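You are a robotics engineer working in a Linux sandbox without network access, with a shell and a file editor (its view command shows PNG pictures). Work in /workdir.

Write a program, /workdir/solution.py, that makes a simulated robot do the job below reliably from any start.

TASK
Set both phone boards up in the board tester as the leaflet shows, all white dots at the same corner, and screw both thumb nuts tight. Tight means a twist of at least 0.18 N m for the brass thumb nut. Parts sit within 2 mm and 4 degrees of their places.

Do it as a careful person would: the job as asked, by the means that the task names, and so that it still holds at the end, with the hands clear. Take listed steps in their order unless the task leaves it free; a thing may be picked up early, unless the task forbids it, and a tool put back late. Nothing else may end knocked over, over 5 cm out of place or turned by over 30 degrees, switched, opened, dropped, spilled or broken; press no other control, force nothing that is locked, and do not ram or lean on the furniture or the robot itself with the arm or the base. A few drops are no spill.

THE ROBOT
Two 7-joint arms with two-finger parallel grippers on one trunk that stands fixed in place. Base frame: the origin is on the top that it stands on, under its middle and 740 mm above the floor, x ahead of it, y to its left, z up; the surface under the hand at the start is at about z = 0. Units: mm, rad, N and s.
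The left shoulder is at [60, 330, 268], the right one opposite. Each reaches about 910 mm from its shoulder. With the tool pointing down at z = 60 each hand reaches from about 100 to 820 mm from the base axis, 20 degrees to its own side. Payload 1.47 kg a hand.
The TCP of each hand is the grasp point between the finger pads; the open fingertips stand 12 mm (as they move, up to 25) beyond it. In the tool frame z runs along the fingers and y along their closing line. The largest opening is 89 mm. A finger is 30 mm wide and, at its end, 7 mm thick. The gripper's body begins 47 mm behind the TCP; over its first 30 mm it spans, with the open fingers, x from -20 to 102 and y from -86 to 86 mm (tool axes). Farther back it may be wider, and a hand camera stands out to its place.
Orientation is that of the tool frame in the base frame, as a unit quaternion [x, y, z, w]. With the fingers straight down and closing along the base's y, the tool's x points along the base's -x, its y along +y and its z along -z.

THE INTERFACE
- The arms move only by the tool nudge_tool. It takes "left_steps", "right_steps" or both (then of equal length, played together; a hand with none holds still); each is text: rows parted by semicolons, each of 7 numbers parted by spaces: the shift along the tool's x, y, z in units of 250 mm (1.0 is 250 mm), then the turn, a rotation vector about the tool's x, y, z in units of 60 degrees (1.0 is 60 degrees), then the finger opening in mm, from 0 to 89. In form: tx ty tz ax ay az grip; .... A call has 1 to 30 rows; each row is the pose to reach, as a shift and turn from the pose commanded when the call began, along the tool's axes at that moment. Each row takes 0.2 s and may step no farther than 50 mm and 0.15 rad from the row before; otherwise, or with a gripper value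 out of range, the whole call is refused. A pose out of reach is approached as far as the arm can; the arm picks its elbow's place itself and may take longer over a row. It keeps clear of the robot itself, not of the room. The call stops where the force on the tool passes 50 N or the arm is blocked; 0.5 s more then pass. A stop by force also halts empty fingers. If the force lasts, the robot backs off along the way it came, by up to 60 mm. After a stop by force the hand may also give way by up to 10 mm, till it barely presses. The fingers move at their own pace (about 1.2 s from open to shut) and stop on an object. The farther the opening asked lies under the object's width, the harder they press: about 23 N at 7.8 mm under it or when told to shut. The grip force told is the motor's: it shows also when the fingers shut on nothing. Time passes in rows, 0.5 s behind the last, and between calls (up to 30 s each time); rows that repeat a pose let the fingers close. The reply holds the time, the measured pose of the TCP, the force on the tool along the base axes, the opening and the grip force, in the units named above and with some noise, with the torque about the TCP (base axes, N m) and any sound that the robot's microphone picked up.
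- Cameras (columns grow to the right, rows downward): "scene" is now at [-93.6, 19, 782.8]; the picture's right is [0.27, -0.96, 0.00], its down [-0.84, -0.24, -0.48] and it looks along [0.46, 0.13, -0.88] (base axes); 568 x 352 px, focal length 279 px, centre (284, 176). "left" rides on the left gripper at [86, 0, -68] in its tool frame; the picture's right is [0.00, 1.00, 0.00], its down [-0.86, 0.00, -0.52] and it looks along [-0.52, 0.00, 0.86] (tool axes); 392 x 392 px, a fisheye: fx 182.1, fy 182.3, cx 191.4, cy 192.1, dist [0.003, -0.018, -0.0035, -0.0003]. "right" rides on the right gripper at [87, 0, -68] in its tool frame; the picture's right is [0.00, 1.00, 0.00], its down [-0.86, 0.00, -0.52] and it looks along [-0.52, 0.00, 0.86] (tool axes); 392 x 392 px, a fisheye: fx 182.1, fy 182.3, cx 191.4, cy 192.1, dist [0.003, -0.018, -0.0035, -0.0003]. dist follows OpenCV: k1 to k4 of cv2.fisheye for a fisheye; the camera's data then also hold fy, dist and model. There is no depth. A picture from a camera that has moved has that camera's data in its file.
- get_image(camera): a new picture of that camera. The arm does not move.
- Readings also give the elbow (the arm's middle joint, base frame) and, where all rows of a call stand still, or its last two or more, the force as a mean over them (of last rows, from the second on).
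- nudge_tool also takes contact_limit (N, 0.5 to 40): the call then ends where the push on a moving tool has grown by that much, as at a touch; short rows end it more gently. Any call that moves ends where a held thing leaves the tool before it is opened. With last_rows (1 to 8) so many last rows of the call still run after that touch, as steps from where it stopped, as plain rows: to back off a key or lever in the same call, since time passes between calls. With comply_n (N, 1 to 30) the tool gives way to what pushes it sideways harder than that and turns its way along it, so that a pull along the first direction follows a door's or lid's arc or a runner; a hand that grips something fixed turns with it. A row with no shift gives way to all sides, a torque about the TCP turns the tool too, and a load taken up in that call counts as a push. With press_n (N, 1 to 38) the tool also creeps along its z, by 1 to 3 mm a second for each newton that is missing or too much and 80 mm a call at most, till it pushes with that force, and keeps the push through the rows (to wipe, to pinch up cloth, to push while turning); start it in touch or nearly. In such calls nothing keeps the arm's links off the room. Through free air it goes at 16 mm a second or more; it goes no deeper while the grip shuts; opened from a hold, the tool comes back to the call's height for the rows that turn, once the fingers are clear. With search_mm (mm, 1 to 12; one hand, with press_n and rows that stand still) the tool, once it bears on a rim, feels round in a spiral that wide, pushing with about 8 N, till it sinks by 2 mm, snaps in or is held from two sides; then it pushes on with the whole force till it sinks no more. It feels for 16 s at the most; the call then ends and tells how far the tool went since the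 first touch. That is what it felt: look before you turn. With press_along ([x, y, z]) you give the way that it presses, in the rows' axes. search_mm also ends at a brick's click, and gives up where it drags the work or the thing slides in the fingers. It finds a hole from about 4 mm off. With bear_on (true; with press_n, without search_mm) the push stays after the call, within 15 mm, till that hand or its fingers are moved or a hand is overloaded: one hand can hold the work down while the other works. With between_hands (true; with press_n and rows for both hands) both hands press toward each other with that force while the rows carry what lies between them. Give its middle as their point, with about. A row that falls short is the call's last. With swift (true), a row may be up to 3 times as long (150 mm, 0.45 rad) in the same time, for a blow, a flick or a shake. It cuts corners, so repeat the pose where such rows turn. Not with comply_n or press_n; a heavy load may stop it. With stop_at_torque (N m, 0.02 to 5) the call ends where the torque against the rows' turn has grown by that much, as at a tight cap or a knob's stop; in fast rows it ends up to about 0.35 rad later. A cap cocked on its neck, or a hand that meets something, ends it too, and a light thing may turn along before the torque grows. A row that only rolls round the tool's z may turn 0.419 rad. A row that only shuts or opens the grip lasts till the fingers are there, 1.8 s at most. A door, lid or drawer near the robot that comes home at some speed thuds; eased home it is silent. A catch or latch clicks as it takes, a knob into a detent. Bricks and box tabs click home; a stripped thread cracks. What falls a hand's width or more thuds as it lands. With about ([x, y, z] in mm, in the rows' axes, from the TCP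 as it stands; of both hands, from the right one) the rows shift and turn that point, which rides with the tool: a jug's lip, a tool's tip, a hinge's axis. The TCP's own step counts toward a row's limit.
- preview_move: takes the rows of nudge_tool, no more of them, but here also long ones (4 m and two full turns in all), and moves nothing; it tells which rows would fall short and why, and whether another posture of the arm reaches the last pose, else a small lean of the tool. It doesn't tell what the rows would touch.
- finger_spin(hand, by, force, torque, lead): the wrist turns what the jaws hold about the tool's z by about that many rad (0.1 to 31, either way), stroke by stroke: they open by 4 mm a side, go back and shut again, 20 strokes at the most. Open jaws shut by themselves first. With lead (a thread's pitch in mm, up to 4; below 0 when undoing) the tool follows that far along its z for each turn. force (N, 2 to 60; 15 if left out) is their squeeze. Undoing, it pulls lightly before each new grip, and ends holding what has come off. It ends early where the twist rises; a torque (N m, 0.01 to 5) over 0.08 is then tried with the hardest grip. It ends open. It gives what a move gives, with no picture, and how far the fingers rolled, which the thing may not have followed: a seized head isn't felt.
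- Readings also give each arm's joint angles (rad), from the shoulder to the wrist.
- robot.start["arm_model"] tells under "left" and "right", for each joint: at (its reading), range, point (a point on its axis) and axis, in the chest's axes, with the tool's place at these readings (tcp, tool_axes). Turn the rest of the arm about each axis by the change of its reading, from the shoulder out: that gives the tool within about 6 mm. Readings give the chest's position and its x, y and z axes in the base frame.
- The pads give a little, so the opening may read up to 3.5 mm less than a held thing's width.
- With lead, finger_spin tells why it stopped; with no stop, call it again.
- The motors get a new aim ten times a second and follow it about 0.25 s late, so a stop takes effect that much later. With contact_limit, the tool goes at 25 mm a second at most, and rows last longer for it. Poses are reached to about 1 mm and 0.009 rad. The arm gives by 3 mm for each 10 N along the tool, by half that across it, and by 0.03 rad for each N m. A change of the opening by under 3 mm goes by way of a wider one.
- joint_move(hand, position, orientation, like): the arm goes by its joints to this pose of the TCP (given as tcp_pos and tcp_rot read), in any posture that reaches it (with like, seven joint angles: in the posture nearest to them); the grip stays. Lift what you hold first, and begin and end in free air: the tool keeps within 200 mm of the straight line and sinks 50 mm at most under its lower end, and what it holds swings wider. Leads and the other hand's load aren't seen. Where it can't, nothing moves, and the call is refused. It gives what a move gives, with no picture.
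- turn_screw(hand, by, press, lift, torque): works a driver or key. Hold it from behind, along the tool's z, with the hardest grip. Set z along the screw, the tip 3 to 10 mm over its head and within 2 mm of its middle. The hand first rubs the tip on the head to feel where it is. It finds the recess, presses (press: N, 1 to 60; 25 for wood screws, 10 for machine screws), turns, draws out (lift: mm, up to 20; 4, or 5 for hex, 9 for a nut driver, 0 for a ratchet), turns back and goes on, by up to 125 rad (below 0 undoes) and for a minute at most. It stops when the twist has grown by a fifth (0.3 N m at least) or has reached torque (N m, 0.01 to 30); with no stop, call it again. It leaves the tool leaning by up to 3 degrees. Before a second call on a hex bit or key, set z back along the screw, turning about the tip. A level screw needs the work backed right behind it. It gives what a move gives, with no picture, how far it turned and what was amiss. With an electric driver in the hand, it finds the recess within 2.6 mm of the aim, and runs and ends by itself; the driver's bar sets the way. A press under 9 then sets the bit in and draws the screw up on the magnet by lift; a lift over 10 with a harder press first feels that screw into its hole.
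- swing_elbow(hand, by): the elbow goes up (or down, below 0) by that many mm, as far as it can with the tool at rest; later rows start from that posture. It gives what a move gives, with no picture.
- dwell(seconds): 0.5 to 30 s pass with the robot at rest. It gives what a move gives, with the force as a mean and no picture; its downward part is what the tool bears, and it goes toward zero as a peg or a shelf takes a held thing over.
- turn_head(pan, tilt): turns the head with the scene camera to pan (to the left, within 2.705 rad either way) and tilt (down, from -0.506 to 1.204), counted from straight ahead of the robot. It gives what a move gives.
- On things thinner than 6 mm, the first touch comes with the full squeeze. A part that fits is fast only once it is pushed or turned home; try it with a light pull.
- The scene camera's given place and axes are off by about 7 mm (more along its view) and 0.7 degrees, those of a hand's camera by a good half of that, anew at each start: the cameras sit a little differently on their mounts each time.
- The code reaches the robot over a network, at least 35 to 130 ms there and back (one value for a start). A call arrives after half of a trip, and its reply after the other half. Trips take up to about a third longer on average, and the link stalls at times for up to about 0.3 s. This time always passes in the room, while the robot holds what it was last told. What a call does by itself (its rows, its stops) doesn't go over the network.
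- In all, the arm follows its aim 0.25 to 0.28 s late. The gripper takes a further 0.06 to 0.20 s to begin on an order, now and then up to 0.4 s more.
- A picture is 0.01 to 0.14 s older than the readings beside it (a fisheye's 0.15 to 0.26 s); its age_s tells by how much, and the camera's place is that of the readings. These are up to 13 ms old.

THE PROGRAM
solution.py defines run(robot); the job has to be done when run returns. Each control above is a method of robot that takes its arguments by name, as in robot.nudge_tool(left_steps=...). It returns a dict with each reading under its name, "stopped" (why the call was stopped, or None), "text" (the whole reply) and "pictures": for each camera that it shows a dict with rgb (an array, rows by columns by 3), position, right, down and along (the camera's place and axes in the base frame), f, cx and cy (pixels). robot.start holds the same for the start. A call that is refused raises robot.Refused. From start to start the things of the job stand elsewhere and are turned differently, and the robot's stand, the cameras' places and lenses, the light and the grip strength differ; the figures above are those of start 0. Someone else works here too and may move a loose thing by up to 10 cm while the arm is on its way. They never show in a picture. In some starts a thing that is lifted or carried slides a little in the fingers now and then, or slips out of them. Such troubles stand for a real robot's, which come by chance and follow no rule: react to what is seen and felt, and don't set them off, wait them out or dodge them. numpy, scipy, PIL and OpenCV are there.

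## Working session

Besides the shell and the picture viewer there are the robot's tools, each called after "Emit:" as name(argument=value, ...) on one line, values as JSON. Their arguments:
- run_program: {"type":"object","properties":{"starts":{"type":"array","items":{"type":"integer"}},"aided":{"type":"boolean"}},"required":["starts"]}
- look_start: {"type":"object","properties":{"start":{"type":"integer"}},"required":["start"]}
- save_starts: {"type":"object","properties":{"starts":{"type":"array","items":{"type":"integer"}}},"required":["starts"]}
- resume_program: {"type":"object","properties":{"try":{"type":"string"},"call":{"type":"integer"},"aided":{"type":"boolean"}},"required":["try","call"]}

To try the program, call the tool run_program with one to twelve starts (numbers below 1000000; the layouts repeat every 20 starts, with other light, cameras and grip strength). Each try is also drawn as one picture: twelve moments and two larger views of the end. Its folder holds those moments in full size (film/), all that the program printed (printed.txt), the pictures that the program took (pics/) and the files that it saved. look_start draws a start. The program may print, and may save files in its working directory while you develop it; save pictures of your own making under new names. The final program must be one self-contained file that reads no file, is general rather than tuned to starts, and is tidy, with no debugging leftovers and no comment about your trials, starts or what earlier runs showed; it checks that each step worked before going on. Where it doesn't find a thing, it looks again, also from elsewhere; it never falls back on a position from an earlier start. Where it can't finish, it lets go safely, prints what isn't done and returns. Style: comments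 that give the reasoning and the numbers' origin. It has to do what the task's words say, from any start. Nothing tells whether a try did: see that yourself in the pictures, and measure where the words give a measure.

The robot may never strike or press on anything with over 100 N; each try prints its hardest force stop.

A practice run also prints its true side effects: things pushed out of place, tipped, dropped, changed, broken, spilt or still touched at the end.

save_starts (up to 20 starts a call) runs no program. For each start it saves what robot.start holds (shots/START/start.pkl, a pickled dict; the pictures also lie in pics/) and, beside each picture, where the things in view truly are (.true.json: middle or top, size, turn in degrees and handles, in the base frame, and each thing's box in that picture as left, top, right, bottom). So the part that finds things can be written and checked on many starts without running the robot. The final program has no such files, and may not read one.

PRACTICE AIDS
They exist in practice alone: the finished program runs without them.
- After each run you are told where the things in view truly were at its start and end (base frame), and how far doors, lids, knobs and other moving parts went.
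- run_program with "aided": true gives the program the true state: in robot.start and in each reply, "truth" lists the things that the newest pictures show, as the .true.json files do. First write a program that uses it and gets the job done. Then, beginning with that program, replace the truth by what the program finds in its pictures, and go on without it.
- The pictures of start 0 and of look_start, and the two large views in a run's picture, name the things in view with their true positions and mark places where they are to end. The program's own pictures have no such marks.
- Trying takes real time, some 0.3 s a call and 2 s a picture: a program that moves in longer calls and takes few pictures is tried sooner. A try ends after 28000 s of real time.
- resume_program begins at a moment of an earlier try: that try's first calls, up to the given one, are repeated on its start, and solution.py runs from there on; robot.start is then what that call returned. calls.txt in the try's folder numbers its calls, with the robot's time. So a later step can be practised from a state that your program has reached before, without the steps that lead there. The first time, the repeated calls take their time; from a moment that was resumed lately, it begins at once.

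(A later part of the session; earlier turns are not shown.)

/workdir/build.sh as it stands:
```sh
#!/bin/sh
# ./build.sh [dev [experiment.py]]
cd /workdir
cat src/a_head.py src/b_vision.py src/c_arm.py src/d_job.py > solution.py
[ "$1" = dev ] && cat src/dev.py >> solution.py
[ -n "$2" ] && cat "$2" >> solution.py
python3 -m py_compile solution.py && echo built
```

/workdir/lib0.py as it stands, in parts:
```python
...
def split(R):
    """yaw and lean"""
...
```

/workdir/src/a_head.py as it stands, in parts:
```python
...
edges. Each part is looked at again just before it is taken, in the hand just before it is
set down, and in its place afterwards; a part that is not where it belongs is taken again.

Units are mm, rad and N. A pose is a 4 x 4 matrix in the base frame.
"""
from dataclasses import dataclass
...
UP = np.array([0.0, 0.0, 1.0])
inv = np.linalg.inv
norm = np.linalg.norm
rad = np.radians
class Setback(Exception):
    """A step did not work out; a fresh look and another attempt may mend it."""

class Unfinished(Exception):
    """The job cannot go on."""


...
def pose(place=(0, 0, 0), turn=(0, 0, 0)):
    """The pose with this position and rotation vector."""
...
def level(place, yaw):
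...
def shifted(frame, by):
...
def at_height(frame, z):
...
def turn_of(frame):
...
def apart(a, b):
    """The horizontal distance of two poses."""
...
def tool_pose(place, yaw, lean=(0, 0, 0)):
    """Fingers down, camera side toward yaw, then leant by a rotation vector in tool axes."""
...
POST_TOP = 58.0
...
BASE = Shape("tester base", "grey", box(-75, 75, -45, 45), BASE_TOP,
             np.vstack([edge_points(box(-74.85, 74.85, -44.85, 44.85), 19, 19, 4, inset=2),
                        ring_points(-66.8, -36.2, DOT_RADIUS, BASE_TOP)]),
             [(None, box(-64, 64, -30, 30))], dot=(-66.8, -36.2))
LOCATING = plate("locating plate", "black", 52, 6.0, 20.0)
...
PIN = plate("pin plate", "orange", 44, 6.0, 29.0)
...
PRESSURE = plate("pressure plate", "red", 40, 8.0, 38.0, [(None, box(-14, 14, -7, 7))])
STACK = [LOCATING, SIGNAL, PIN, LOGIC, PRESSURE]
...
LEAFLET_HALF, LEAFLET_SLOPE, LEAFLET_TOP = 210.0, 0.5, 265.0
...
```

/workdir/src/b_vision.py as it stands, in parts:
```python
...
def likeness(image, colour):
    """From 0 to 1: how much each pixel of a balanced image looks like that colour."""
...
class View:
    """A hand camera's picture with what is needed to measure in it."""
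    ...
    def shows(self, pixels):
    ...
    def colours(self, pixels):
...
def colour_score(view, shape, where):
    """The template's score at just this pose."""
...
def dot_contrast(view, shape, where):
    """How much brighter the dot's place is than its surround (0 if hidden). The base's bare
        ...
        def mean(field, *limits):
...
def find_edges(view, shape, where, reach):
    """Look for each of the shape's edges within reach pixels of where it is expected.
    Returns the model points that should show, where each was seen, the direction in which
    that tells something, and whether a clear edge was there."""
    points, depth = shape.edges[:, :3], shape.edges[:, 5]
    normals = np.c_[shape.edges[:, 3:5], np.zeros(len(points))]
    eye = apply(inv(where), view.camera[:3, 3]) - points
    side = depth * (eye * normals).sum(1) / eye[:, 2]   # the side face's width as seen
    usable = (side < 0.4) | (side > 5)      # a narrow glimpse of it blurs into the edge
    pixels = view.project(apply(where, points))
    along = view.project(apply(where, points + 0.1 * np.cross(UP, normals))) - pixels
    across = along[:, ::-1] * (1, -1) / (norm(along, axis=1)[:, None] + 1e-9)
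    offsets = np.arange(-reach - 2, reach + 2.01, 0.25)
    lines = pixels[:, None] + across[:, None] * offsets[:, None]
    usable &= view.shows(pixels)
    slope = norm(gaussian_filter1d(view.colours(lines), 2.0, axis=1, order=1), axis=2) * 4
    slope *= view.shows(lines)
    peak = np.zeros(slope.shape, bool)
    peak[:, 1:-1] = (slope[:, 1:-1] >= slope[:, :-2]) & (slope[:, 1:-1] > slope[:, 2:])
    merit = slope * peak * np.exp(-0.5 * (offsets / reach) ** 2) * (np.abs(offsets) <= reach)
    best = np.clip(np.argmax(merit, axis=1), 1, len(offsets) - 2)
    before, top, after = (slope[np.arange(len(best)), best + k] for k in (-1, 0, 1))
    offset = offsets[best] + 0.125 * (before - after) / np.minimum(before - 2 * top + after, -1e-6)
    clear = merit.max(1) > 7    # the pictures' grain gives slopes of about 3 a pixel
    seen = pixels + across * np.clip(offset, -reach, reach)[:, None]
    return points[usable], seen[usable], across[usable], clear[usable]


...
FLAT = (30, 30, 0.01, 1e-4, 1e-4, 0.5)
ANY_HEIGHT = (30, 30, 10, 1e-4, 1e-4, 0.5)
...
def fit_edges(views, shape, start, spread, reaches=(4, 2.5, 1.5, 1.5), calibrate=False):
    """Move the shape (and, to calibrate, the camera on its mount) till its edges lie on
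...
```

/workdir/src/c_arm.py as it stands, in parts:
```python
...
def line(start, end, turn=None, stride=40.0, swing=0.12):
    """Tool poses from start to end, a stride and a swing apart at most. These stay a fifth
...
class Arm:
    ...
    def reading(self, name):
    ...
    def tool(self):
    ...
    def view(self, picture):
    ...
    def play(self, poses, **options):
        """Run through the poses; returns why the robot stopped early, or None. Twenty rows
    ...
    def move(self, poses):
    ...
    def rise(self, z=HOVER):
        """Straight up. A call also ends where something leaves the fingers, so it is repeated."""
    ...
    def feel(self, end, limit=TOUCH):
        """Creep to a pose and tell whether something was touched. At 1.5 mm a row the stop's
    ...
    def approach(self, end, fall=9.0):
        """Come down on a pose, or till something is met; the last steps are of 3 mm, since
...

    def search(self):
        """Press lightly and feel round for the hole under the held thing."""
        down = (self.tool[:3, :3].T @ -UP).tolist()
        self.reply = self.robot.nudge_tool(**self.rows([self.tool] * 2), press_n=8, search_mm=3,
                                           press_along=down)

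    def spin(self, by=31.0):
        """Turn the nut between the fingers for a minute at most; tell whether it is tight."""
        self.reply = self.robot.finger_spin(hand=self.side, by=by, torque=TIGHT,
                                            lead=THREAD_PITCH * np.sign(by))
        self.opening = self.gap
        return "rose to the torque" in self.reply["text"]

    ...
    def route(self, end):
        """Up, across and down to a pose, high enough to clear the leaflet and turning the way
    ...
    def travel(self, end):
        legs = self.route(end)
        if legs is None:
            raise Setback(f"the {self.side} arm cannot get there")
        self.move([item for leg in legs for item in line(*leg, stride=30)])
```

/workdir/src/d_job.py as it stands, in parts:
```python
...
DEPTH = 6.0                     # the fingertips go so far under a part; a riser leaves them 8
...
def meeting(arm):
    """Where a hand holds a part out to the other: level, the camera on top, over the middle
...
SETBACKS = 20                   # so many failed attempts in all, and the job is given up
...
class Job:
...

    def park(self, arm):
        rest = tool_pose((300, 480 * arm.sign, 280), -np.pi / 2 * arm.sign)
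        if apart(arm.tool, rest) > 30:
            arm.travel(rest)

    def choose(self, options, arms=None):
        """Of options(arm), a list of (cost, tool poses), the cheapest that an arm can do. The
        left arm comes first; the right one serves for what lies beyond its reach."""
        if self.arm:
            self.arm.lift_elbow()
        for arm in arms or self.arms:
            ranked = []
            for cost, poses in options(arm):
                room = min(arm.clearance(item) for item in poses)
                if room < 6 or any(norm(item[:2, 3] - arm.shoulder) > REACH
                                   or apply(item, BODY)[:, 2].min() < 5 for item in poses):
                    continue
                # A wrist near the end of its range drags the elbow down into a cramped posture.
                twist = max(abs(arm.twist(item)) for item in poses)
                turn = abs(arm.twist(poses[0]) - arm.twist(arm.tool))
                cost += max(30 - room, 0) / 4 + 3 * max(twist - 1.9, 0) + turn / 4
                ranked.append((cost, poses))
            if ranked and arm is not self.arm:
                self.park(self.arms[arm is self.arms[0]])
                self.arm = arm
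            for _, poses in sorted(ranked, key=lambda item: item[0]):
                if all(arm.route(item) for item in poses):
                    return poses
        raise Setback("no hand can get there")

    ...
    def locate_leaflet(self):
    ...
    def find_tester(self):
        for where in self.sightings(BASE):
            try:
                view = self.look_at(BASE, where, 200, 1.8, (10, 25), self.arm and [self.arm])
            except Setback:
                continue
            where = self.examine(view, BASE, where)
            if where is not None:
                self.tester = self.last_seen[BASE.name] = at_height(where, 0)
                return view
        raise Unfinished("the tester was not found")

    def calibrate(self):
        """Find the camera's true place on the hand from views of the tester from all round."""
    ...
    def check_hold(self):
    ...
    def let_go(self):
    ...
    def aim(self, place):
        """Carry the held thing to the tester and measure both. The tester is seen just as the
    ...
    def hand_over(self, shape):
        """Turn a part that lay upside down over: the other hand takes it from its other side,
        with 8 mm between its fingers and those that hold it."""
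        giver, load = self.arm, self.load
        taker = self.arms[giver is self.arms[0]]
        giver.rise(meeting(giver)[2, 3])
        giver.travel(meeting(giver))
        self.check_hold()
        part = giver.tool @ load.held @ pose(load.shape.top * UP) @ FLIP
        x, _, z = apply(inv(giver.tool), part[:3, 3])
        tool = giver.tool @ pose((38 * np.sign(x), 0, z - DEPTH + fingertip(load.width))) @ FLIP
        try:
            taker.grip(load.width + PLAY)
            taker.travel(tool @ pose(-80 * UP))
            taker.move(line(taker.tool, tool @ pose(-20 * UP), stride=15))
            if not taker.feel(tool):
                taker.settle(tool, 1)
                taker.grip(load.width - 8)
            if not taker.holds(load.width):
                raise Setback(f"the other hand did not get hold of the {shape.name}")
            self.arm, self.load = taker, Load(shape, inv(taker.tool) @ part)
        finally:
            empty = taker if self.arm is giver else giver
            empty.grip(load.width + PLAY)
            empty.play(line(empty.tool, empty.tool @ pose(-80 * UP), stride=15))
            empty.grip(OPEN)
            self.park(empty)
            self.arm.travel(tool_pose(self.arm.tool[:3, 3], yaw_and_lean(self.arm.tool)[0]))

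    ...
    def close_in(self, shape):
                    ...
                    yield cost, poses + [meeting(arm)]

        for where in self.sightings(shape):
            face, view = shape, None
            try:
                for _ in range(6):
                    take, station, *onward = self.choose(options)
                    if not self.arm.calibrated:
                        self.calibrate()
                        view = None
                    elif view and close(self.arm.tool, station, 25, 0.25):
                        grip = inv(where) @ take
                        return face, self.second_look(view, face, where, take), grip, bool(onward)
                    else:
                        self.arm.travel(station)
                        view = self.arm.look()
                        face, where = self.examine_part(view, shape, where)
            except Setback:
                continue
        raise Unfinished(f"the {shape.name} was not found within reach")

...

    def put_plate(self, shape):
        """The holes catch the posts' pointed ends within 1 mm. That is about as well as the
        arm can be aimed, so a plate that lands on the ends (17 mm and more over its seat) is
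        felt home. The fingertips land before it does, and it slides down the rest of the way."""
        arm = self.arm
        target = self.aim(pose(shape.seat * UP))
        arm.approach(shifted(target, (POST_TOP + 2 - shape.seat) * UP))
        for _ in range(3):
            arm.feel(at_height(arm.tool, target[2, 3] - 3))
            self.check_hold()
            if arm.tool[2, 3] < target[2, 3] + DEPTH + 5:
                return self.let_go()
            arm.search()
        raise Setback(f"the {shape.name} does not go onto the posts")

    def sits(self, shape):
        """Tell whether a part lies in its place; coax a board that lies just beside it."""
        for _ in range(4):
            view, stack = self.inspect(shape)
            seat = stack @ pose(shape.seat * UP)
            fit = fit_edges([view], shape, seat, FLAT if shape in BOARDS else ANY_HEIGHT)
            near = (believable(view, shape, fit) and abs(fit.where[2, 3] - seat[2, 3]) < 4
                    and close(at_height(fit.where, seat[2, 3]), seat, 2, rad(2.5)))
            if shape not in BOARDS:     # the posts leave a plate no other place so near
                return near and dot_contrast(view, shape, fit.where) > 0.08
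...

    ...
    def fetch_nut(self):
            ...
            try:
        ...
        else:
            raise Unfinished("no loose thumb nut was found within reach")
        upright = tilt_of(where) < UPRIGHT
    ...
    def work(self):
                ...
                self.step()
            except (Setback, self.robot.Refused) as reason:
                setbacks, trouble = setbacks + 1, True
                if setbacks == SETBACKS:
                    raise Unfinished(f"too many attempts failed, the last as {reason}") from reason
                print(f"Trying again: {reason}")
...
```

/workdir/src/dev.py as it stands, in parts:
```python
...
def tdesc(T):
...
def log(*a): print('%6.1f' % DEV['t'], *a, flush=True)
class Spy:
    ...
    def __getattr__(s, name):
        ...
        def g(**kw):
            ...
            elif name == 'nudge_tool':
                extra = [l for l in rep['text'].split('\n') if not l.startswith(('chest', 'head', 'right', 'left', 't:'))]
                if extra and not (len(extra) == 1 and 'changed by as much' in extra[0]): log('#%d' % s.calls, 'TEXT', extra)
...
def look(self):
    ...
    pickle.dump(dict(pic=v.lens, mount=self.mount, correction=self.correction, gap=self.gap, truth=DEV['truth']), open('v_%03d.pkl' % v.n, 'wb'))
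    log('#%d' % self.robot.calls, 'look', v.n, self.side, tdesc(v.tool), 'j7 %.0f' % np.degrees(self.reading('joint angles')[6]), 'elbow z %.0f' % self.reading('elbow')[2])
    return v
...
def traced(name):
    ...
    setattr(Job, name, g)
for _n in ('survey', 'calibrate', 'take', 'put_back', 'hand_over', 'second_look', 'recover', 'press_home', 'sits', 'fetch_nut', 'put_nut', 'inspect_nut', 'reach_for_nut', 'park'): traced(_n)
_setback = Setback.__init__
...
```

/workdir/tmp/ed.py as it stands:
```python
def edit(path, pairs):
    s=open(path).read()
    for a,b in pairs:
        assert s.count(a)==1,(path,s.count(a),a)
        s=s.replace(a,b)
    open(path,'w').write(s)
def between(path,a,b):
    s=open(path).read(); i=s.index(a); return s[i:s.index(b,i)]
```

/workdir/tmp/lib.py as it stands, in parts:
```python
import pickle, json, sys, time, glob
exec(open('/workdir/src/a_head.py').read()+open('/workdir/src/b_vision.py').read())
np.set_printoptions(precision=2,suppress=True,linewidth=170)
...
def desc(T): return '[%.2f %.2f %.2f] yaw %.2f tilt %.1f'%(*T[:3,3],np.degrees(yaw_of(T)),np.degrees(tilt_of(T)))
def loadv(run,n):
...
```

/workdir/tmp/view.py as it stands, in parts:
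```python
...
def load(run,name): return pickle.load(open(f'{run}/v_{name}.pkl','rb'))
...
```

```bash
cd /workdir; cp src/b_vision.py tmp/b_vision_018.py; cp src/d_job.py tmp/d_job_018.py; cp src/c_arm.py tmp/c_arm_018.py
cat > tmp/t30.py <<'E'
# regression of the edge fit on saved views: old against new edge choice
from lib import *
import os, collections
old={}
exec(open('/workdir/src/a_head.py').read()+open('/workdir/tmp/b_vision_018.py').read(), old)
rng=np.random.default_rng(0)
res=collections.defaultdict(list)
for f in sorted(glob.glob('/workdir/runs/01[4-8]*/v_*.pkl')):
    d=pickle.load(open(f,'rb'))
    if not d.get('truth') or np.allclose(d['correction'],np.eye(4)): continue
    v=View(d['pic'],d['mount'],d['correction'],d['gap'])
    if d['gap']<80 or v.tool[2,3]>130: continue
    T={t['name']:t for t in d['truth']}
    for sh,osh in zip([BASE]+STACK,[old['BASE']]+old['STACK']):
        c=[t for t in d['truth'] if sh.name in t['name'] and 'rest' not in t['name']]
        if not c: continue
        t=c[0]
        if t['tilt']>1 or norm(np.array(t['centre'][:2])-v.camera[:2,3])>75: continue
        z=t['foot_top_z'][0]
        if sh is not BASE and any(norm(np.array(o['centre'][:2])-t['centre'][:2])<30 and o['foot_top_z'][0]>z+1 for o in d['truth'] if 'nut' not in o['name']): continue
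        on='stack' if abs(z-sh.seat)<1.1 and sh is not BASE else 'loose'
        W=level((*t['centre'][:2],z),rad(t['yaw']))
        s=W@pose((*rng.normal(0,1,2),0),(0,0,rng.normal(0,.01)))
        a=old['fit_edges']([v],osh,s,ANY_HEIGHT); b=fit_edges([v],sh,s,ANY_HEIGHT)
        res[sh.name,on].append((a.where[2,3]-z,b.where[2,3]-z,a.quality,b.quality,apart(a.where,W),apart(b.where,W),apart(a.where,b.where)))
        if max(abs(a.where[2,3]-z),abs(b.where[2,3]-z))>2.5: print(f[14:],sh.name,on,np.array(res[sh.name,on][-1]))
for k,r in sorted(res.items()):
    r=np.array(r); print(k,len(r),'dz rms',np.sqrt((r[:,:2]**2).mean(0)),'max',np.abs(r[:,:2]).max(0),'q mean',r[:,2:4].mean(0),'min',r[:,2:4].min(0),'xy',r[:,4:6].mean(0),'diff',r[:,6].mean().round(2),r[:,6].max().round(2))
E
python3 - <<'E'
exec(open('/workdir/tmp/ed.py').read())
edit('/workdir/src/b_vision.py',[
("""    slope = norm(gaussian_filter1d(view.colours(lines), 2.0, axis=1, order=1), axis=2) * 4
    slope *= view.shows(lines)
""","""    colours = view.colours(lines)
    slope = norm(gaussian_filter1d(colours, 2.0, axis=1, order=1), axis=2) * 4 * view.shows(lines)
"""),
("""    best = np.clip(np.argmax(merit, axis=1), 1, len(offsets) - 2)
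""","""    # A neighbour's edge may be the stronger one; it lacks the shape's colour 2 px to one side.
    own = likeness(colours, shape.colour)
    own = np.maximum(np.roll(own, 8, axis=1), np.roll(own, -8, axis=1))
    best = np.clip(np.argmax(merit * (0.3 + own), axis=1), 1, len(offsets) - 2)
""")])
E
time python3 tmp/t30.py
```

```text
015_start2/v_043.pkl pressure plate stack [3.04 3.05 0.7  0.71 0.95 0.95 0.01]
015_start2/v_044.pkl pressure plate stack [2.75 2.79 0.69 0.7  1.11 1.11 0.01]
015_start2/v_045.pkl pressure plate stack [2.63 2.63 0.74 0.74 0.69 0.69 0.  ]
015_start2/v_046.pkl pressure plate stack [2.55 2.55 0.7  0.7  0.93 0.93 0.  ]
016_start17/v_018.pkl logic board stack [3.04 2.7  0.99 0.98 1.29 1.14 0.17]
016_start17/v_047.pkl logic board stack [4.38 2.44 0.95 0.96 1.79 1.21 0.71]
016_start17/v_048.pkl logic board stack [2.83 2.83 0.95 0.95 1.34 1.34 0.  ]
016_start7/v_020.pkl logic board stack [5.2  0.22 0.61 0.79 2.18 1.46 1.06]
016_start7/v_021.pkl logic board stack [4.99 0.85 0.71 0.86 1.81 1.36 0.59]
016_start7/v_024.pkl pressure plate stack [6.91 1.36 0.58 0.64 0.41 1.76 2.01]
016_start7/v_051.pkl pressure plate stack [11.68  0.49  0.47  0.69  2.93  0.51  3.43]
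016_start7/v_052.pkl pressure plate stack [11.19 -0.33  0.48  0.7   2.42  0.8   3.22]
016_start7/v_068.pkl pressure plate stack [10.74 -0.17  0.39  0.7   3.76  0.89  4.46]
017_start16/v_021.pkl pin plate stack [ 4.93 -0.2   0.74  0.84  0.56  0.72  0.98]
017_start16/v_025.pkl logic board stack [6.09 0.57 0.8  0.8  2.92 1.81 1.19]
017_start16/v_027.pkl logic board stack [5.02 0.44 0.82 0.86 2.56 1.62 0.95]
017_start17/v_020.pkl logic board stack [4.16 3.06 0.94 0.92 1.71 1.24 0.6 ]
017_start17/v_021.pkl logic board stack [2.51 2.51 0.97 0.97 0.97 0.97 0.  ]
018_start3/v_029.pkl pin plate stack [5.55 0.94 0.75 0.91 0.68 1.19 0.55]
018_start3/v_030.pkl pin plate stack [5.6  0.92 0.76 0.92 0.39 0.89 0.69]
018_start3/v_032.pkl pin plate stack [6.05 0.72 0.74 0.93 0.51 1.11 0.66]
018_start3/v_033.pkl pin plate stack [5.9  0.64 0.75 0.92 0.51 1.15 0.7 ]
018_start3/v_043.pkl pin plate stack [5.12 0.86 0.8  0.95 0.04 0.56 0.57]
018_start3/v_044.pkl pin plate stack [6.05 1.09 0.75 0.93 0.25 0.57 0.69]
018_start3/v_046.pkl pin plate stack [5.2  0.18 0.77 0.93 0.13 0.64 0.59]
018_start3/v_047.pkl pin plate stack [5.52 0.79 0.77 0.93 0.29 0.74 0.67]
018_start3/v_057.pkl pin plate stack [6.77 1.17 0.73 0.91 0.23 0.77 0.77]
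('locating plate', 'loose') 15 dz rms [0.71 0.71] max [1.7 1.7] q mean [0.93 0.93] min [0.74 0.74] xy [1.04 1.04] diff 0.0 0.01
('locating plate', 'stack') 14 dz rms [0.72 0.72] max [1.87 1.87] q mean [0.9 0.9] min [0.81 0.81] xy [0.87 0.87] diff 0.0 0.0
('logic board', 'loose') 20 dz rms [0.61 0.62] max [1.29 1.29] q mean [0.96 0.96] min [0.79 0.79] xy [1.18 1.18] diff 0.0 0.06
('logic board', 'stack') 15 dz rms [3.58 1.86] max [6.09 3.06] q mean [0.88 0.91] min [0.61 0.74] xy [1.5  1.18] diff 0.42 1.19
('pin plate', 'loose') 19 dz rms [0.67 0.67] max [1.61 1.61] q mean [0.95 0.95] min [0.86 0.85] xy [0.86 0.86] diff 0.0 0.0
('pin plate', 'stack') 16 dz rms [4.55 0.91] max [6.77 1.46] q mean [0.81 0.92] min [0.73 0.84] xy [0.5  0.81] diff 0.44 0.98
('pressure plate', 'loose') 10 dz rms [0.57 0.57] max [0.78 0.78] q mean [0.97 0.97] min [0.83 0.83] xy [0.93 0.93] diff 0.0 0.0
('pressure plate', 'stack') 57 dz rms [2.91 1.04] max [11.68  3.05] q mean [0.69 0.71] min [0.31 0.31] xy [0.87 0.77] diff 0.24 4.46
('signal board', 'loose') 16 dz rms [0.89 0.89] max [1.73 1.73] q mean [0.97 0.97] min [0.88 0.88] xy [1.05 1.05] diff 0.0 0.02
('signal board', 'stack') 12 dz rms [0.85 0.86] max [2.19 2.19] q mean [0.99 0.99] min [0.98 0.97] xy [1.03 1.03] diff 0.0 0.04
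('tester base', 'loose') 128 dz rms [0.24 0.24] max [0.92 0.92] q mean [0.91 0.91] min [0.82 0.82] xy [1.01 1.01] diff 0.0 0.07
real	0m15.288s
user	0m14.763s
sys	0m0.451s
```

```bash
cd /workdir; cat > tmp/t31.py <<'E'
from lib import *
import re
for f in sorted(glob.glob('/workdir/runs/01[3-8]*/printed.txt')):
    n=None
    for l in open(f):
        m=re.search(r' look (\d+) ',l)
        if m: n=int(m.group(1))
        m=re.search(r'OFF (pressure|pin|locating) plate',l)
        if m:
            sh={'pressure':PRESSURE,'pin':PIN,'locating':LOCATING}[m.group(1)]
            run=f.split('/')[3]; v=loadv(run,n)
            t=[t for t in v.truth if 'tester base' in t['name']][0]
            b=fit_edges([v],BASE,level((*t['centre'][:2],0),rad(t['yaw'])),ANY_HEIGHT)
            seat=b.where@pose(sh.seat*UP)
            g=fit_edges([v],sh,seat,ANY_HEIGHT); h=fit_edges([v],sh,seat,FLAT)
            print(run,n,sh.name,desc(inv(seat)@g.where),'q %.2f flat %.2f n %d col %.2f dot %.2f'%(g.quality,h.quality,g.count,colour_score(v,sh,g.where),dot_contrast(v,sh,g.where)))
E
python3 tmp/t31.py | sort -k3,3 -s
```

```text
013_start0 9 locating plate [-0.20 0.05 -0.28] yaw -0.36 tilt 0.0 q 0.91 flat 0.91 n 109 col 0.87 dot 0.74
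013_start1 9 locating plate [-0.40 0.36 -0.85] yaw -0.01 tilt 0.0 q 0.93 flat 0.90 n 111 col 0.92 dot 0.72
015_start2 8 locating plate [-0.03 0.09 -0.31] yaw 0.14 tilt 0.0 q 0.93 flat 0.93 n 111 col 0.87 dot 0.71
016_start17 7 locating plate [0.89 0.34 0.40] yaw -0.25 tilt 0.0 q 0.89 flat 0.88 n 107 col 0.80 dot 0.75
016_start7 8 locating plate [0.37 0.10 -1.21] yaw 0.39 tilt 0.0 q 0.93 flat 0.84 n 112 col 0.88 dot 0.65
017_start15 9 locating plate [0.44 0.29 0.31] yaw 0.16 tilt 0.0 q 0.90 flat 0.90 n 108 col 0.86 dot 0.64
017_start16 9 locating plate [0.47 -0.08 -2.25] yaw 0.02 tilt 0.0 q 0.92 flat 0.64 n 110 col 0.91 dot 0.72
017_start17 8 locating plate [0.30 0.03 0.55] yaw -0.11 tilt 0.0 q 0.91 flat 0.89 n 109 col 0.79 dot 0.75
017_start3 8 locating plate [0.70 -0.17 0.11] yaw 0.05 tilt 0.0 q 0.88 flat 0.88 n 106 col 0.66 dot 0.76
018_start0 17 locating plate [0.25 -0.40 -0.40] yaw 0.09 tilt 0.0 q 0.89 flat 0.89 n 107 col 0.88 dot 0.75
018_start3 8 locating plate [0.03 0.06 0.04] yaw 0.13 tilt 0.0 q 0.91 flat 0.91 n 109 col 0.65 dot 0.75
013_start0 18 pin plate [-0.16 -0.10 0.47] yaw -0.07 tilt 0.0 q 0.92 flat 0.92 n 105 col 0.66 dot 0.74
013_start1 18 pin plate [-0.20 -0.19 0.06] yaw -0.07 tilt 0.0 q 0.87 flat 0.89 n 99 col 0.71 dot 0.58
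015_start2 15 pin plate [-0.40 0.38 0.47] yaw -0.06 tilt 0.0 q 0.91 flat 0.93 n 104 col 0.64 dot 0.70
016_start17 15 pin plate [0.54 0.33 1.21] yaw 0.07 tilt 0.0 q 0.90 flat 0.84 n 103 col 0.76 dot 0.75
016_start7 16 pin plate [0.62 -0.17 -0.27] yaw -0.10 tilt 0.0 q 0.89 flat 0.86 n 101 col 0.68 dot 0.58
017_start16 21 pin plate [0.20 -0.10 -0.20] yaw 0.40 tilt 0.0 q 0.84 flat 0.85 n 96 col 0.60 dot 0.74
017_start17 16 pin plate [0.20 0.07 1.15] yaw 0.46 tilt 0.0 q 0.95 flat 0.90 n 108 col 0.76 dot 0.74
017_start3 16 pin plate [0.25 0.31 1.26] yaw -0.09 tilt 0.0 q 0.91 flat 0.85 n 104 col 0.78 dot 0.71
018_start0 28 pin plate [0.11 -0.15 -0.36] yaw 0.01 tilt 0.0 q 0.90 flat 0.85 n 103 col 0.68 dot 0.74
018_start3 29 pin plate [0.24 0.16 0.81] yaw -0.17 tilt 0.0 q 0.91 flat 0.89 n 104 col 0.70 dot 0.77
018_start3 32 pin plate [0.38 0.11 0.96] yaw -0.17 tilt 0.0 q 0.93 flat 0.88 n 106 col 0.70 dot 0.76
018_start3 43 pin plate [0.17 -0.08 0.78] yaw -0.11 tilt 0.0 q 0.95 flat 0.93 n 108 col 0.73 dot 0.77
018_start3 46 pin plate [0.57 -0.05 0.49] yaw -0.08 tilt 0.0 q 0.93 flat 0.91 n 106 col 0.71 dot 0.77
018_start3 57 pin plate [0.35 -0.07 0.98] yaw -0.27 tilt 0.0 q 0.91 flat 0.89 n 104 col 0.72 dot 0.78
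013_start0 27 pressure plate [-0.55 -0.50 0.56] yaw 0.07 tilt 0.0 q 0.89 flat 0.87 n 118 col 0.84 dot 0.82
013_start1 26 pressure plate [-0.42 0.11 0.03] yaw -0.07 tilt 0.0 q 0.89 flat 0.89 n 118 col 0.84 dot 0.72
015_start2 21 pressure plate [-0.32 0.10 0.89] yaw 0.14 tilt 0.0 q 0.91 flat 0.86 n 120 col 0.84 dot 0.76
016_start17 43 pressure plate [-0.06 0.04 1.30] yaw -0.38 tilt 0.0 q 0.87 flat 0.68 n 115 col 0.83 dot 0.83
016_start17 45 pressure plate [-0.20 0.01 1.27] yaw -0.36 tilt 0.0 q 0.79 flat 0.73 n 104 col 0.84 dot 0.83
016_start17 53 pressure plate [0.55 0.18 1.26] yaw 0.14 tilt 0.0 q 0.80 flat 0.71 n 106 col 0.84 dot -0.34
016_start17 55 pressure plate [0.54 0.33 1.53] yaw 0.26 tilt 0.0 q 0.79 flat 0.68 n 104 col 0.84 dot -0.37
016_start7 24 pressure plate [-0.59 0.24 0.13] yaw 0.32 tilt 0.0 q 0.86 flat 0.86 n 114 col 0.83 dot 0.62
017_start16 35 pressure plate [0.24 -0.05 -0.37] yaw -0.01 tilt 0.0 q 0.80 flat 0.78 n 106 col 0.83 dot 0.82
017_start17 31 pressure plate [0.01 -0.16 1.67] yaw 0.20 tilt 0.0 q 0.90 flat 0.67 n 119 col 0.83 dot 0.81
017_start3 24 pressure plate [0.66 -0.24 1.23] yaw 0.03 tilt 0.0 q 0.83 flat 0.82 n 110 col 0.82 dot 0.80
```

```bash
cd /workdir; python3 - <<'E'
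exec(open('/workdir/tmp/ed.py').read())
edit('/workdir/src/a_head.py',[
('''class Unfinished(Exception):
    """The job cannot go on."""
''','''class Missing(Exception):
    """A thing was not found within reach, although the whole bench was searched."""


class Unfinished(Exception):
    """The job cannot go on."""
'''),
('''set down, and in its place afterwards; a part that is not where it belongs is taken again.
''','''set down, and in its place afterwards; a part that is not where it belongs is taken again.
What has slipped out of the fingers is searched for; a nut that has tipped over is stood up,
and a part that has landed upside down is turned over by passing it to the other hand.
''')])
edit('/workdir/src/c_arm.py',[
(between('/workdir/src/c_arm.py','    def search(self):','    def spin('),
'''    def press(self, search=0):
        """Press down lightly, for 2 s or till feeling round so many mm has found a hole."""
        rows = self.rows([self.tool] * (2 if search else 10))
        down = (self.tool[:3, :3].T @ -UP).tolist()
        self.reply = self.robot.nudge_tool(**rows, press_n=8, press_along=down,
                                           **({"search_mm": search} if search else {}))

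'''),
('''        self.move([item for leg in legs for item in line(*leg, stride=30)])
''','''        self.move([item for leg in legs for item in line(*leg, stride=30)])

    @property
    def wound(self):
        """Passing through a straight shoulder or wrist can leave the third or the fifth joint
        half a turn round, and much of the bench is then out of reach."""
        return np.abs(self.reading("joint angles"))[[2, 4]].max() > 2.2

    def park(self):
        """Go out of the other arm's way, and unwind there. A move by the joints may sink by
        50 mm, so it is made that high over the leaflet's top."""
        rest = tool_pose((300, 480 * self.sign, LEAFLET_TOP + 55), -np.pi / 2 * self.sign)
        if apart(self.tool, rest) > 30:
            if self.route(rest):
                self.travel(rest)
            else:
                self.rise(rest[2, 3])
                self.play(line(self.tool, rest))
        if self.wound or apart(self.tool, rest) > 30:
            self.reply = self.robot.joint_move(
                hand=self.side, position=rest[:3, 3].tolist(),
                orientation=Rotation.from_rotvec(turn_of(rest)).as_quat().tolist(),
                like=self.robot.start[f"{self.side}_joint angles"])
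            if apart(self.tool, rest) > 30:
                raise Setback(f"the {self.side} arm does not get out of the way")
''')])
p='/workdir/src/d_job.py'
edit(p,[
(between(p,'    def park(self, arm):','    def choose('),
'''    def other(self, arm):
        return self.arms[arm is self.arms[0]]

'''),
('''            if ranked and arm is not self.arm:
                self.park(self.arms[arm is self.arms[0]])
                self.arm = arm
''','''            if ranked:
                self.other(arm).park()
                self.arm = arm
'''),
('''        giver, load = self.arm, self.load
        taker = self.arms[giver is self.arms[0]]
''','''        giver, taker, load = self.arm, self.other(self.arm), self.load
'''),
('''            empty = taker if self.arm is giver else giver
''','''            empty = self.other(self.arm)
'''),
('''            self.park(empty)
''','''            empty.park()
'''),
('''raise Unfinished("the tester was not found")''','''raise Missing("the tester was not found")'''),
('''raise Unfinished(f"the {shape.name} was not found within reach")''','''raise Missing(f"the {shape.name} was not found within reach")'''),
('''raise Unfinished("no loose thumb nut was found within reach")''','''raise Missing("no loose thumb nut was found within reach")'''),
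(between(p,'    def put_plate(self, shape):','    def sits('),
'''    def put_plate(self, shape):
        """The holes catch the posts' pointed ends within 1 mm. That is about as well as the
        arm can be aimed, so a plate that lands on the ends (17 mm and more over its seat) is
        pressed on, or else felt home. The fingertips land before it does, and it slides down
        the rest of the way."""
        arm = self.arm
        target = self.aim(pose(shape.seat * UP))
        arm.approach(shifted(target, (POST_TOP + 2 - shape.seat) * UP))
        for search in (None, 0, 3, 4):
            if search is not None:
                arm.press(search)
            arm.feel(at_height(arm.tool, target[2, 3] - 3))
            self.check_hold()
            if arm.tool[2, 3] < target[2, 3] + DEPTH + 5:
                return self.let_go()
        raise Setback(f"the {shape.name} does not go onto the posts")

'''),
('''            arm.search()
            self.check_hold()
''','''            arm.press(search=3)
            self.check_hold()
'''),
('''            self.calibrate()
        elif self.stacked < len(STACK):
''','''            self.calibrate()
        elif self.arm.wound:
            self.arm.park()
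        elif self.stacked < len(STACK):
'''),
('''            except (Setback, self.robot.Refused) as reason:
                setbacks, trouble = setbacks + 1, True
                if setbacks == SETBACKS:
''','''            except (Setback, Missing, self.robot.Refused) as reason:
                setbacks += SETBACKS / 3 if isinstance(reason, Missing) else 1
                trouble = True
                if setbacks >= SETBACKS:
'''),
])
edit('/workdir/src/dev.py',[
(", 'reach_for_nut', 'park'): traced(_n)",", 'reach_for_nut'): traced(_n)"),
("if not l.startswith(('chest', 'head', 'right', 'left', 't:'))]","if not l.startswith(('chest', 'head', 'right', 'left', 't:', 'stops so far'))]"),
("'elbow z %.0f' % self.reading('elbow')[2])","'elbow z %.0f' % self.reading('elbow')[2], 'WOUND' if self.wound else '')"),
])
E
./build.sh dev; sed -n '/def step(self)/,/def stand_clear/p' src/d_job.py
```

```text
built
    def step(self):
        """Do the next thing that is to be done."""
        if self.leaflet is None:
            self.locate_leaflet()
        elif not (self.arm and self.arm.calibrated):
            self.calibrate()
        elif self.arm.wound:
            self.arm.park()
        elif self.stacked < len(STACK):
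            self.stack_next()
        else:
            self.tighten_next()

    def work(self):
        setbacks, trouble = 0, False
        while self.to_tighten:
            try:
                if trouble:
                    self.recover()
                trouble = False
                self.step()
            except (Setback, Missing, self.robot.Refused) as reason:
                setbacks += SETBACKS / 3 if isinstance(reason, Missing) else 1
                trouble = True
                if setbacks >= SETBACKS:
                    raise Unfinished(f"too many attempts failed, the last as {reason}") from reason
                print(f"Trying again: {reason}")

    def stand_clear(self):
```

```bash
cd /workdir; python3 - <<'E'
exec(open('/workdir/tmp/ed.py').read())
edit('/workdir/src/c_arm.py',[
('''            if apart(self.tool, rest) > 30:
                raise Setback(f"the {self.side} arm does not''','''            if self.wound or apart(self.tool, rest) > 30:
                raise Setback(f"the {self.side} arm does not''')])
E
cat > tmp/e8.py <<'E'
def experiment(robot):
    # parking from a wound posture
    job = Job(robot); job.locate_leaflet()
    left, right = job.arms
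    def st(a, what): log(what, tdesc(a.tool), a.reading('joint angles'), a.reading('elbow'), a.wound)
    right.park(); st(right, 'parked')
    for arm, like in ((left, [-2.2, -0.737, 2.9, 1.363, -2.9, -1.051, 2.0]), (right, None)):
        if like is None: like = [-2.0, -0.737, 2.6, 1.363, -2.9, -1.051, 2.0]
        T = tool_pose((400, -10 * arm.sign, 220), rad(-100) * arm.sign)
        arm.reply = robot.joint_move(hand=arm.side, position=T[:3, 3].tolist(), orientation=Rotation.from_rotvec(turn_of(T)).as_quat().tolist(), like=like)
        st(arm, 'wound')
        arm.travel(meeting(arm)); st(arm, 'meeting')
        arm.play(line(arm.tool, arm.tool @ pose(-80 * UP), stride=15))
        arm.park(); st(arm, 'parked')
E
./build.sh dev tmp/e8.py
```

```text
built
```

Emit:
run_program(starts=[0], aided=true)

```text
start 0: the program ran to its end; ended at 51 s after 20 calls; force stops 0; side effects: none; picture: runs/019_start0/film.png
truly, at the start (base frame, mm): tester base middle [256.0, 22.0, 29.0], turned 85.0 degrees; locating plate middle [370.0, 289.0, 22.0], turned -103.0 degrees; signal board middle [489.0, -83.0, 19.0], turned -101.0 degrees; pin plate middle [453.0, 270.0, 22.0], turned -103.0 degrees; logic board middle [418.0, -69.0, 19.0], turned -101.0 degrees; pressure plate middle [287.0, 308.0, 21.0], turned -103.0 degrees; brass thumb nut middle [241.0, -213.0, 8.0], turned -54.0 degrees; brass thumb nut middle [493.0, -173.0, 17.0], turned -91.0 degrees; board rest middle [448.0, -103.0, 9.0], turned -101.0 degrees; plate rest middle [370.0, 289.0, 9.0], turned -103.0 degrees; board tester leaflet middle [659.0, 14.0, 133.0], turned -88.0 degrees
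truly, at the end (base frame, mm): tester base middle [256.0, 22.0, 29.0], turned 85.0 degrees; locating plate middle [370.0, 289.0, 22.0], turned -103.0 degrees; signal board middle [489.0, -83.0, 19.0], turned -101.0 degrees; pin plate middle [453.0, 270.0, 22.0], turned -103.0 degrees; logic board middle [418.0, -69.0, 19.0], turned -101.0 degrees; pressure plate middle [287.0, 308.0, 21.0], turned -103.0 degrees; brass thumb nut middle [241.0, -213.0, 8.0], turned -54.0 degrees; brass thumb nut middle [493.0, -173.0, 17.0], turned -91.0 degrees; plate rest middle [370.0, 289.0, 9.0], turned -103.0 degrees
                                                                                                   .                                                                                                   .                                                                                                   .                                                                                                   .                                                                                                   .                                                                                                   .                                                                                                   .                                                                                                   .                                                                                                   .                                                                                                   .                                                                                                   .                                                                                                   .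                                                                                                   .                                                                                                   .                                                                                                   .                                                                                                   .                                                                                                   .                                                                                                   .                                                                                                   .                                                                                                   .                                                                                                   .                                                                                                   .                                                                                                   .                                                                                                   .
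```

```bash
cd /workdir; grep -v '^\.' runs/019_start0/printed.txt | cut -c1-300; cat runs/019_start0/calls.txt
```

```text
   4.7 parked [300.3 -480.3 320.0] yaw 90.2 lean [-0.1  0.2] [0.525, -0.97, -0.656, 2.321, -0.525, 1.662, -1.511] [-112.1, -466.8, 468.6] False
  10.4 #4 joint_move {'hand': 'left', 'position': [400.0, -10.0, 220.0], 'orientation': [0.6427876096865395, -0.766044443118978, -4.6906693763513666e-17, 6.123233995736766e-17], 'like': [-2.2, -0.737, 2.9, 1.363, -2.9, -1.051, 2.0]} 
      t: 10.4 | left_tcp_pos: [400.0, -10.1, 220.2] | left_tcp_rot: [-0.642, 0.767, -0.001, -0.003] | left_wrist_force: [0.1, 0.4, -0.3] | left_wrist_torque: [0.01, 0.03, 0.02] | left_finger_gap: 88.9 | left_finger_force: 0.2 | left_joint angles: [-2.068, -0.627, 2.63, 1.265, -2.836, -1.323, 1.962] 
  10.4 wound [400.0 -10.1 220.2] yaw -100.1 lean [-0.1  0.3] [-2.068, -0.627, 2.63, 1.265, -2.836, -1.323, 1.962] [181.3, 160.0, 479.3] True
  14.2 meeting [330.0 -0.2 189.5] yaw -89.9 lean [ 0.4 89.4] [-2.723, -0.682, 3.037, 2.534, -1.232, -1.646, -0.051] [268.4, 245.0, 461.2] True
  16.0    preview: left hand would fall short: row 4, 5 (row 4: joint 1, 5 at its end (1 is at the shoulder); short by 46.0 mm and 0.175 rad; another posture of the arm reaches the last pose)
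  27.9 #11 joint_move {'hand': 'left', 'position': [300.0, 480.0, 320.0], 'orientation': [0.7071067811865476, -0.7071067811865475, -4.329780281177466e-17, -1.6081226496766364e-16], 'like': [1.052, -0.363, -0.382, 2.15, -0.136, 1.332, -2.416]} 
      t: 27.9 | left_tcp_pos: [299.6, 479.8, 319.6] | left_tcp_rot: [-0.707, 0.707, 0.0, 0.0] | left_wrist_force: [-0.5, -0.2, 0.5] | left_wrist_torque: [-0.03, -0.01, -0.01] | left_finger_gap: 88.9 | left_finger_force: 0.0 | left_joint angles: [0.288, -0.846, -0.546, 2.34, -0.4, 1.569, -1.667] | le
  27.9 parked [299.6 479.8 319.6] yaw -90.0 lean [0. 0.] [0.288, -0.846, -0.546, 2.34, -0.4, 1.569, -1.667] [-113.2, 412.2, 496.8] False
  33.4 #12 joint_move {'hand': 'right', 'position': [400.0, 10.0, 220.0], 'orientation': [0.6427876096865395, 0.766044443118978, 4.6906693763513666e-17, 6.123233995736766e-17], 'like': [-2.0, -0.737, 2.6, 1.363, -2.9, -1.051, 2.0]} 
      t: 33.4 | right_tcp_pos: [399.7, 9.4, 220.3] | right_tcp_rot: [0.643, 0.766, 0.0, -0.002] | right_wrist_force: [0.1, 0.3, 0.4] | right_wrist_torque: [0.0, -0.03, -0.01] | right_finger_gap: 88.3 | right_finger_force: 0.0 | right_joint angles: [-1.958, -0.672, 2.416, 1.276, -2.7, -1.353, 1.871] 
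  33.4 wound [399.7 9.4 220.3] yaw 100.0 lean [0.1 0.2] [-1.958, -0.672, 2.416, 1.276, -2.7, -1.353, 1.871] [173.6, -147.2, 472.8] True
  37.2 meeting [331.0 0.3 189.9] yaw 90.2 lean [-0.2 89.8] [-2.731, -0.688, 3.044, 2.524, -1.239, -1.649, -0.045] [269.3, -243.1, 461.5] True
  39.0    preview: right hand would fall short: row 4, 5 (row 4: joint 1, 5 at its end (1 is at the shoulder); short by 47.0 mm and 0.175 rad; another posture of the arm reaches the last pose)
  39.0    preview: right hand would fall short: row 4, 5 (row 4: joint 1, 5 at its end (1 is at the shoulder); short by 47.0 mm and 0.175 rad; another posture of the arm reaches the last pose)
  51.4 #20 joint_move {'hand': 'right', 'position': [300.0, -480.0, 320.0], 'orientation': [0.7071067811865476, 0.7071067811865475, 4.329780281177466e-17, -1.6081226496766364e-16], 'like': [1.344, -0.66, -0.789, 2.197, -0.454, 1.456, -2.416]} 
      t: 51.4 | right_tcp_pos: [300.0, -480.4, 320.3] | right_tcp_rot: [0.705, 0.709, -0.001, 0.0] | right_wrist_force: [0.4, 0.9, -0.4] | right_wrist_torque: [-0.01, 0.04, 0.0] | right_finger_gap: 88.3 | right_finger_force: 0.0 | right_joint angles: [0.524, -0.967, -0.653, 2.32, -0.525, 1.663, -1.5
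  51.4 parked [300.0 -480.4 320.3] yaw 90.3 lean [ 0.1 -0.1] [0.524, -0.967, -0.653, 2.32, -0.525, 1.663, -1.515] [-109.6, -469.2, 470.4] False
  51.4 END real 32 s, calls 20, looks 0
1 0.9 s preview_move
2 0.9 s preview_move
3 4.7 s nudge_tool
4 10.4 s joint_move
5 10.5 s preview_move
6 14.2 s nudge_tool
7 16.0 s nudge_tool
8 16.1 s preview_move
9 18.4 s nudge_tool
10 21.7 s nudge_tool
11 27.9 s joint_move
12 33.4 s joint_move
13 33.4 s preview_move
14 37.2 s nudge_tool
15 39.0 s nudge_tool
16 39.0 s preview_move
17 39.1 s preview_move
18 41.4 s nudge_tool
19 44.6 s nudge_tool
20 51.4 s joint_move
```

View /workdir/runs/019_start0/film.png

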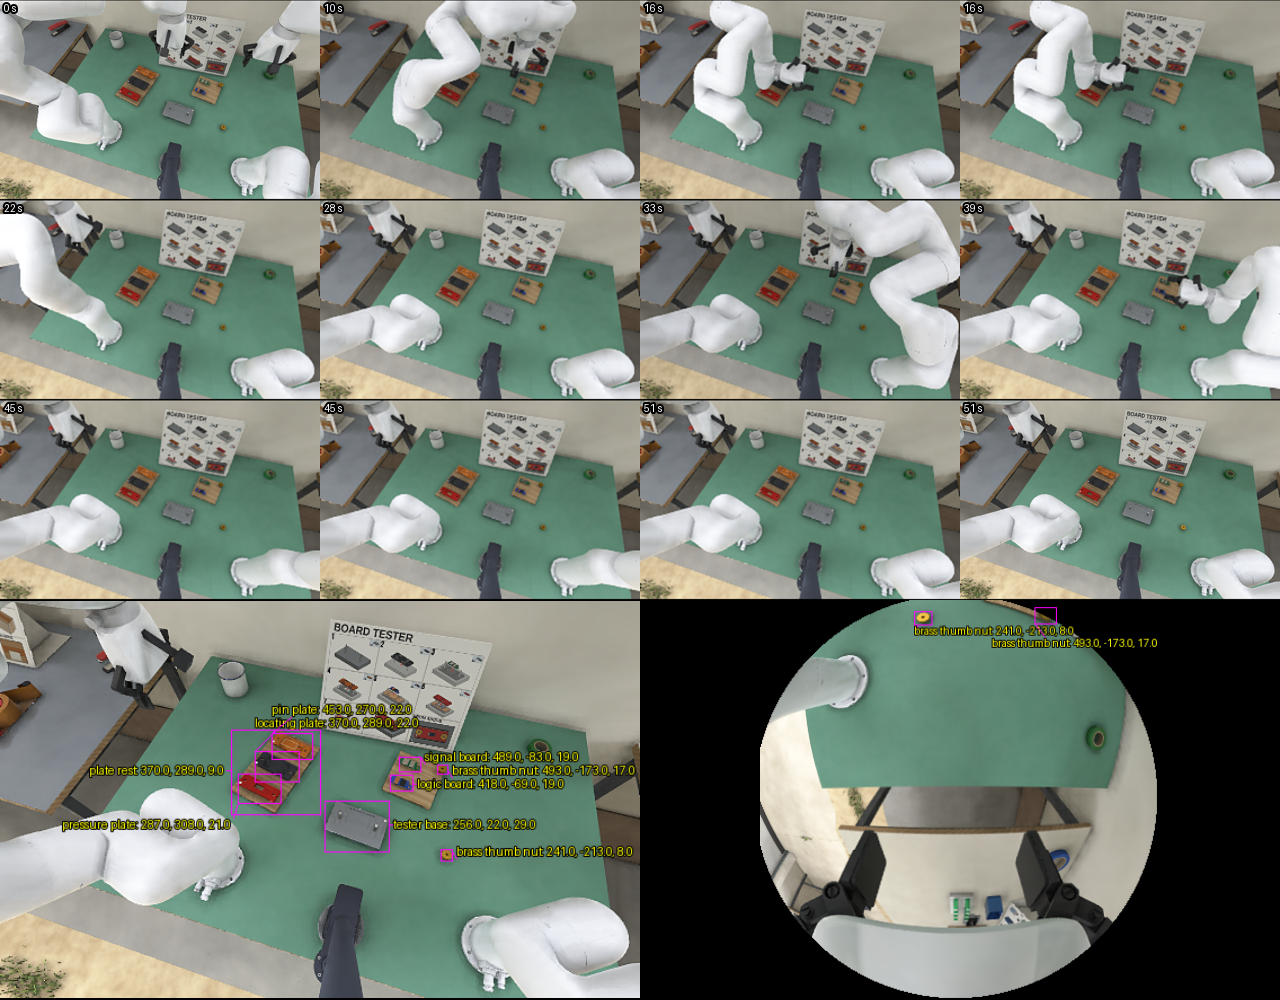

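```bash
cd /workdir; ./build.sh dev
```

```text
built
```

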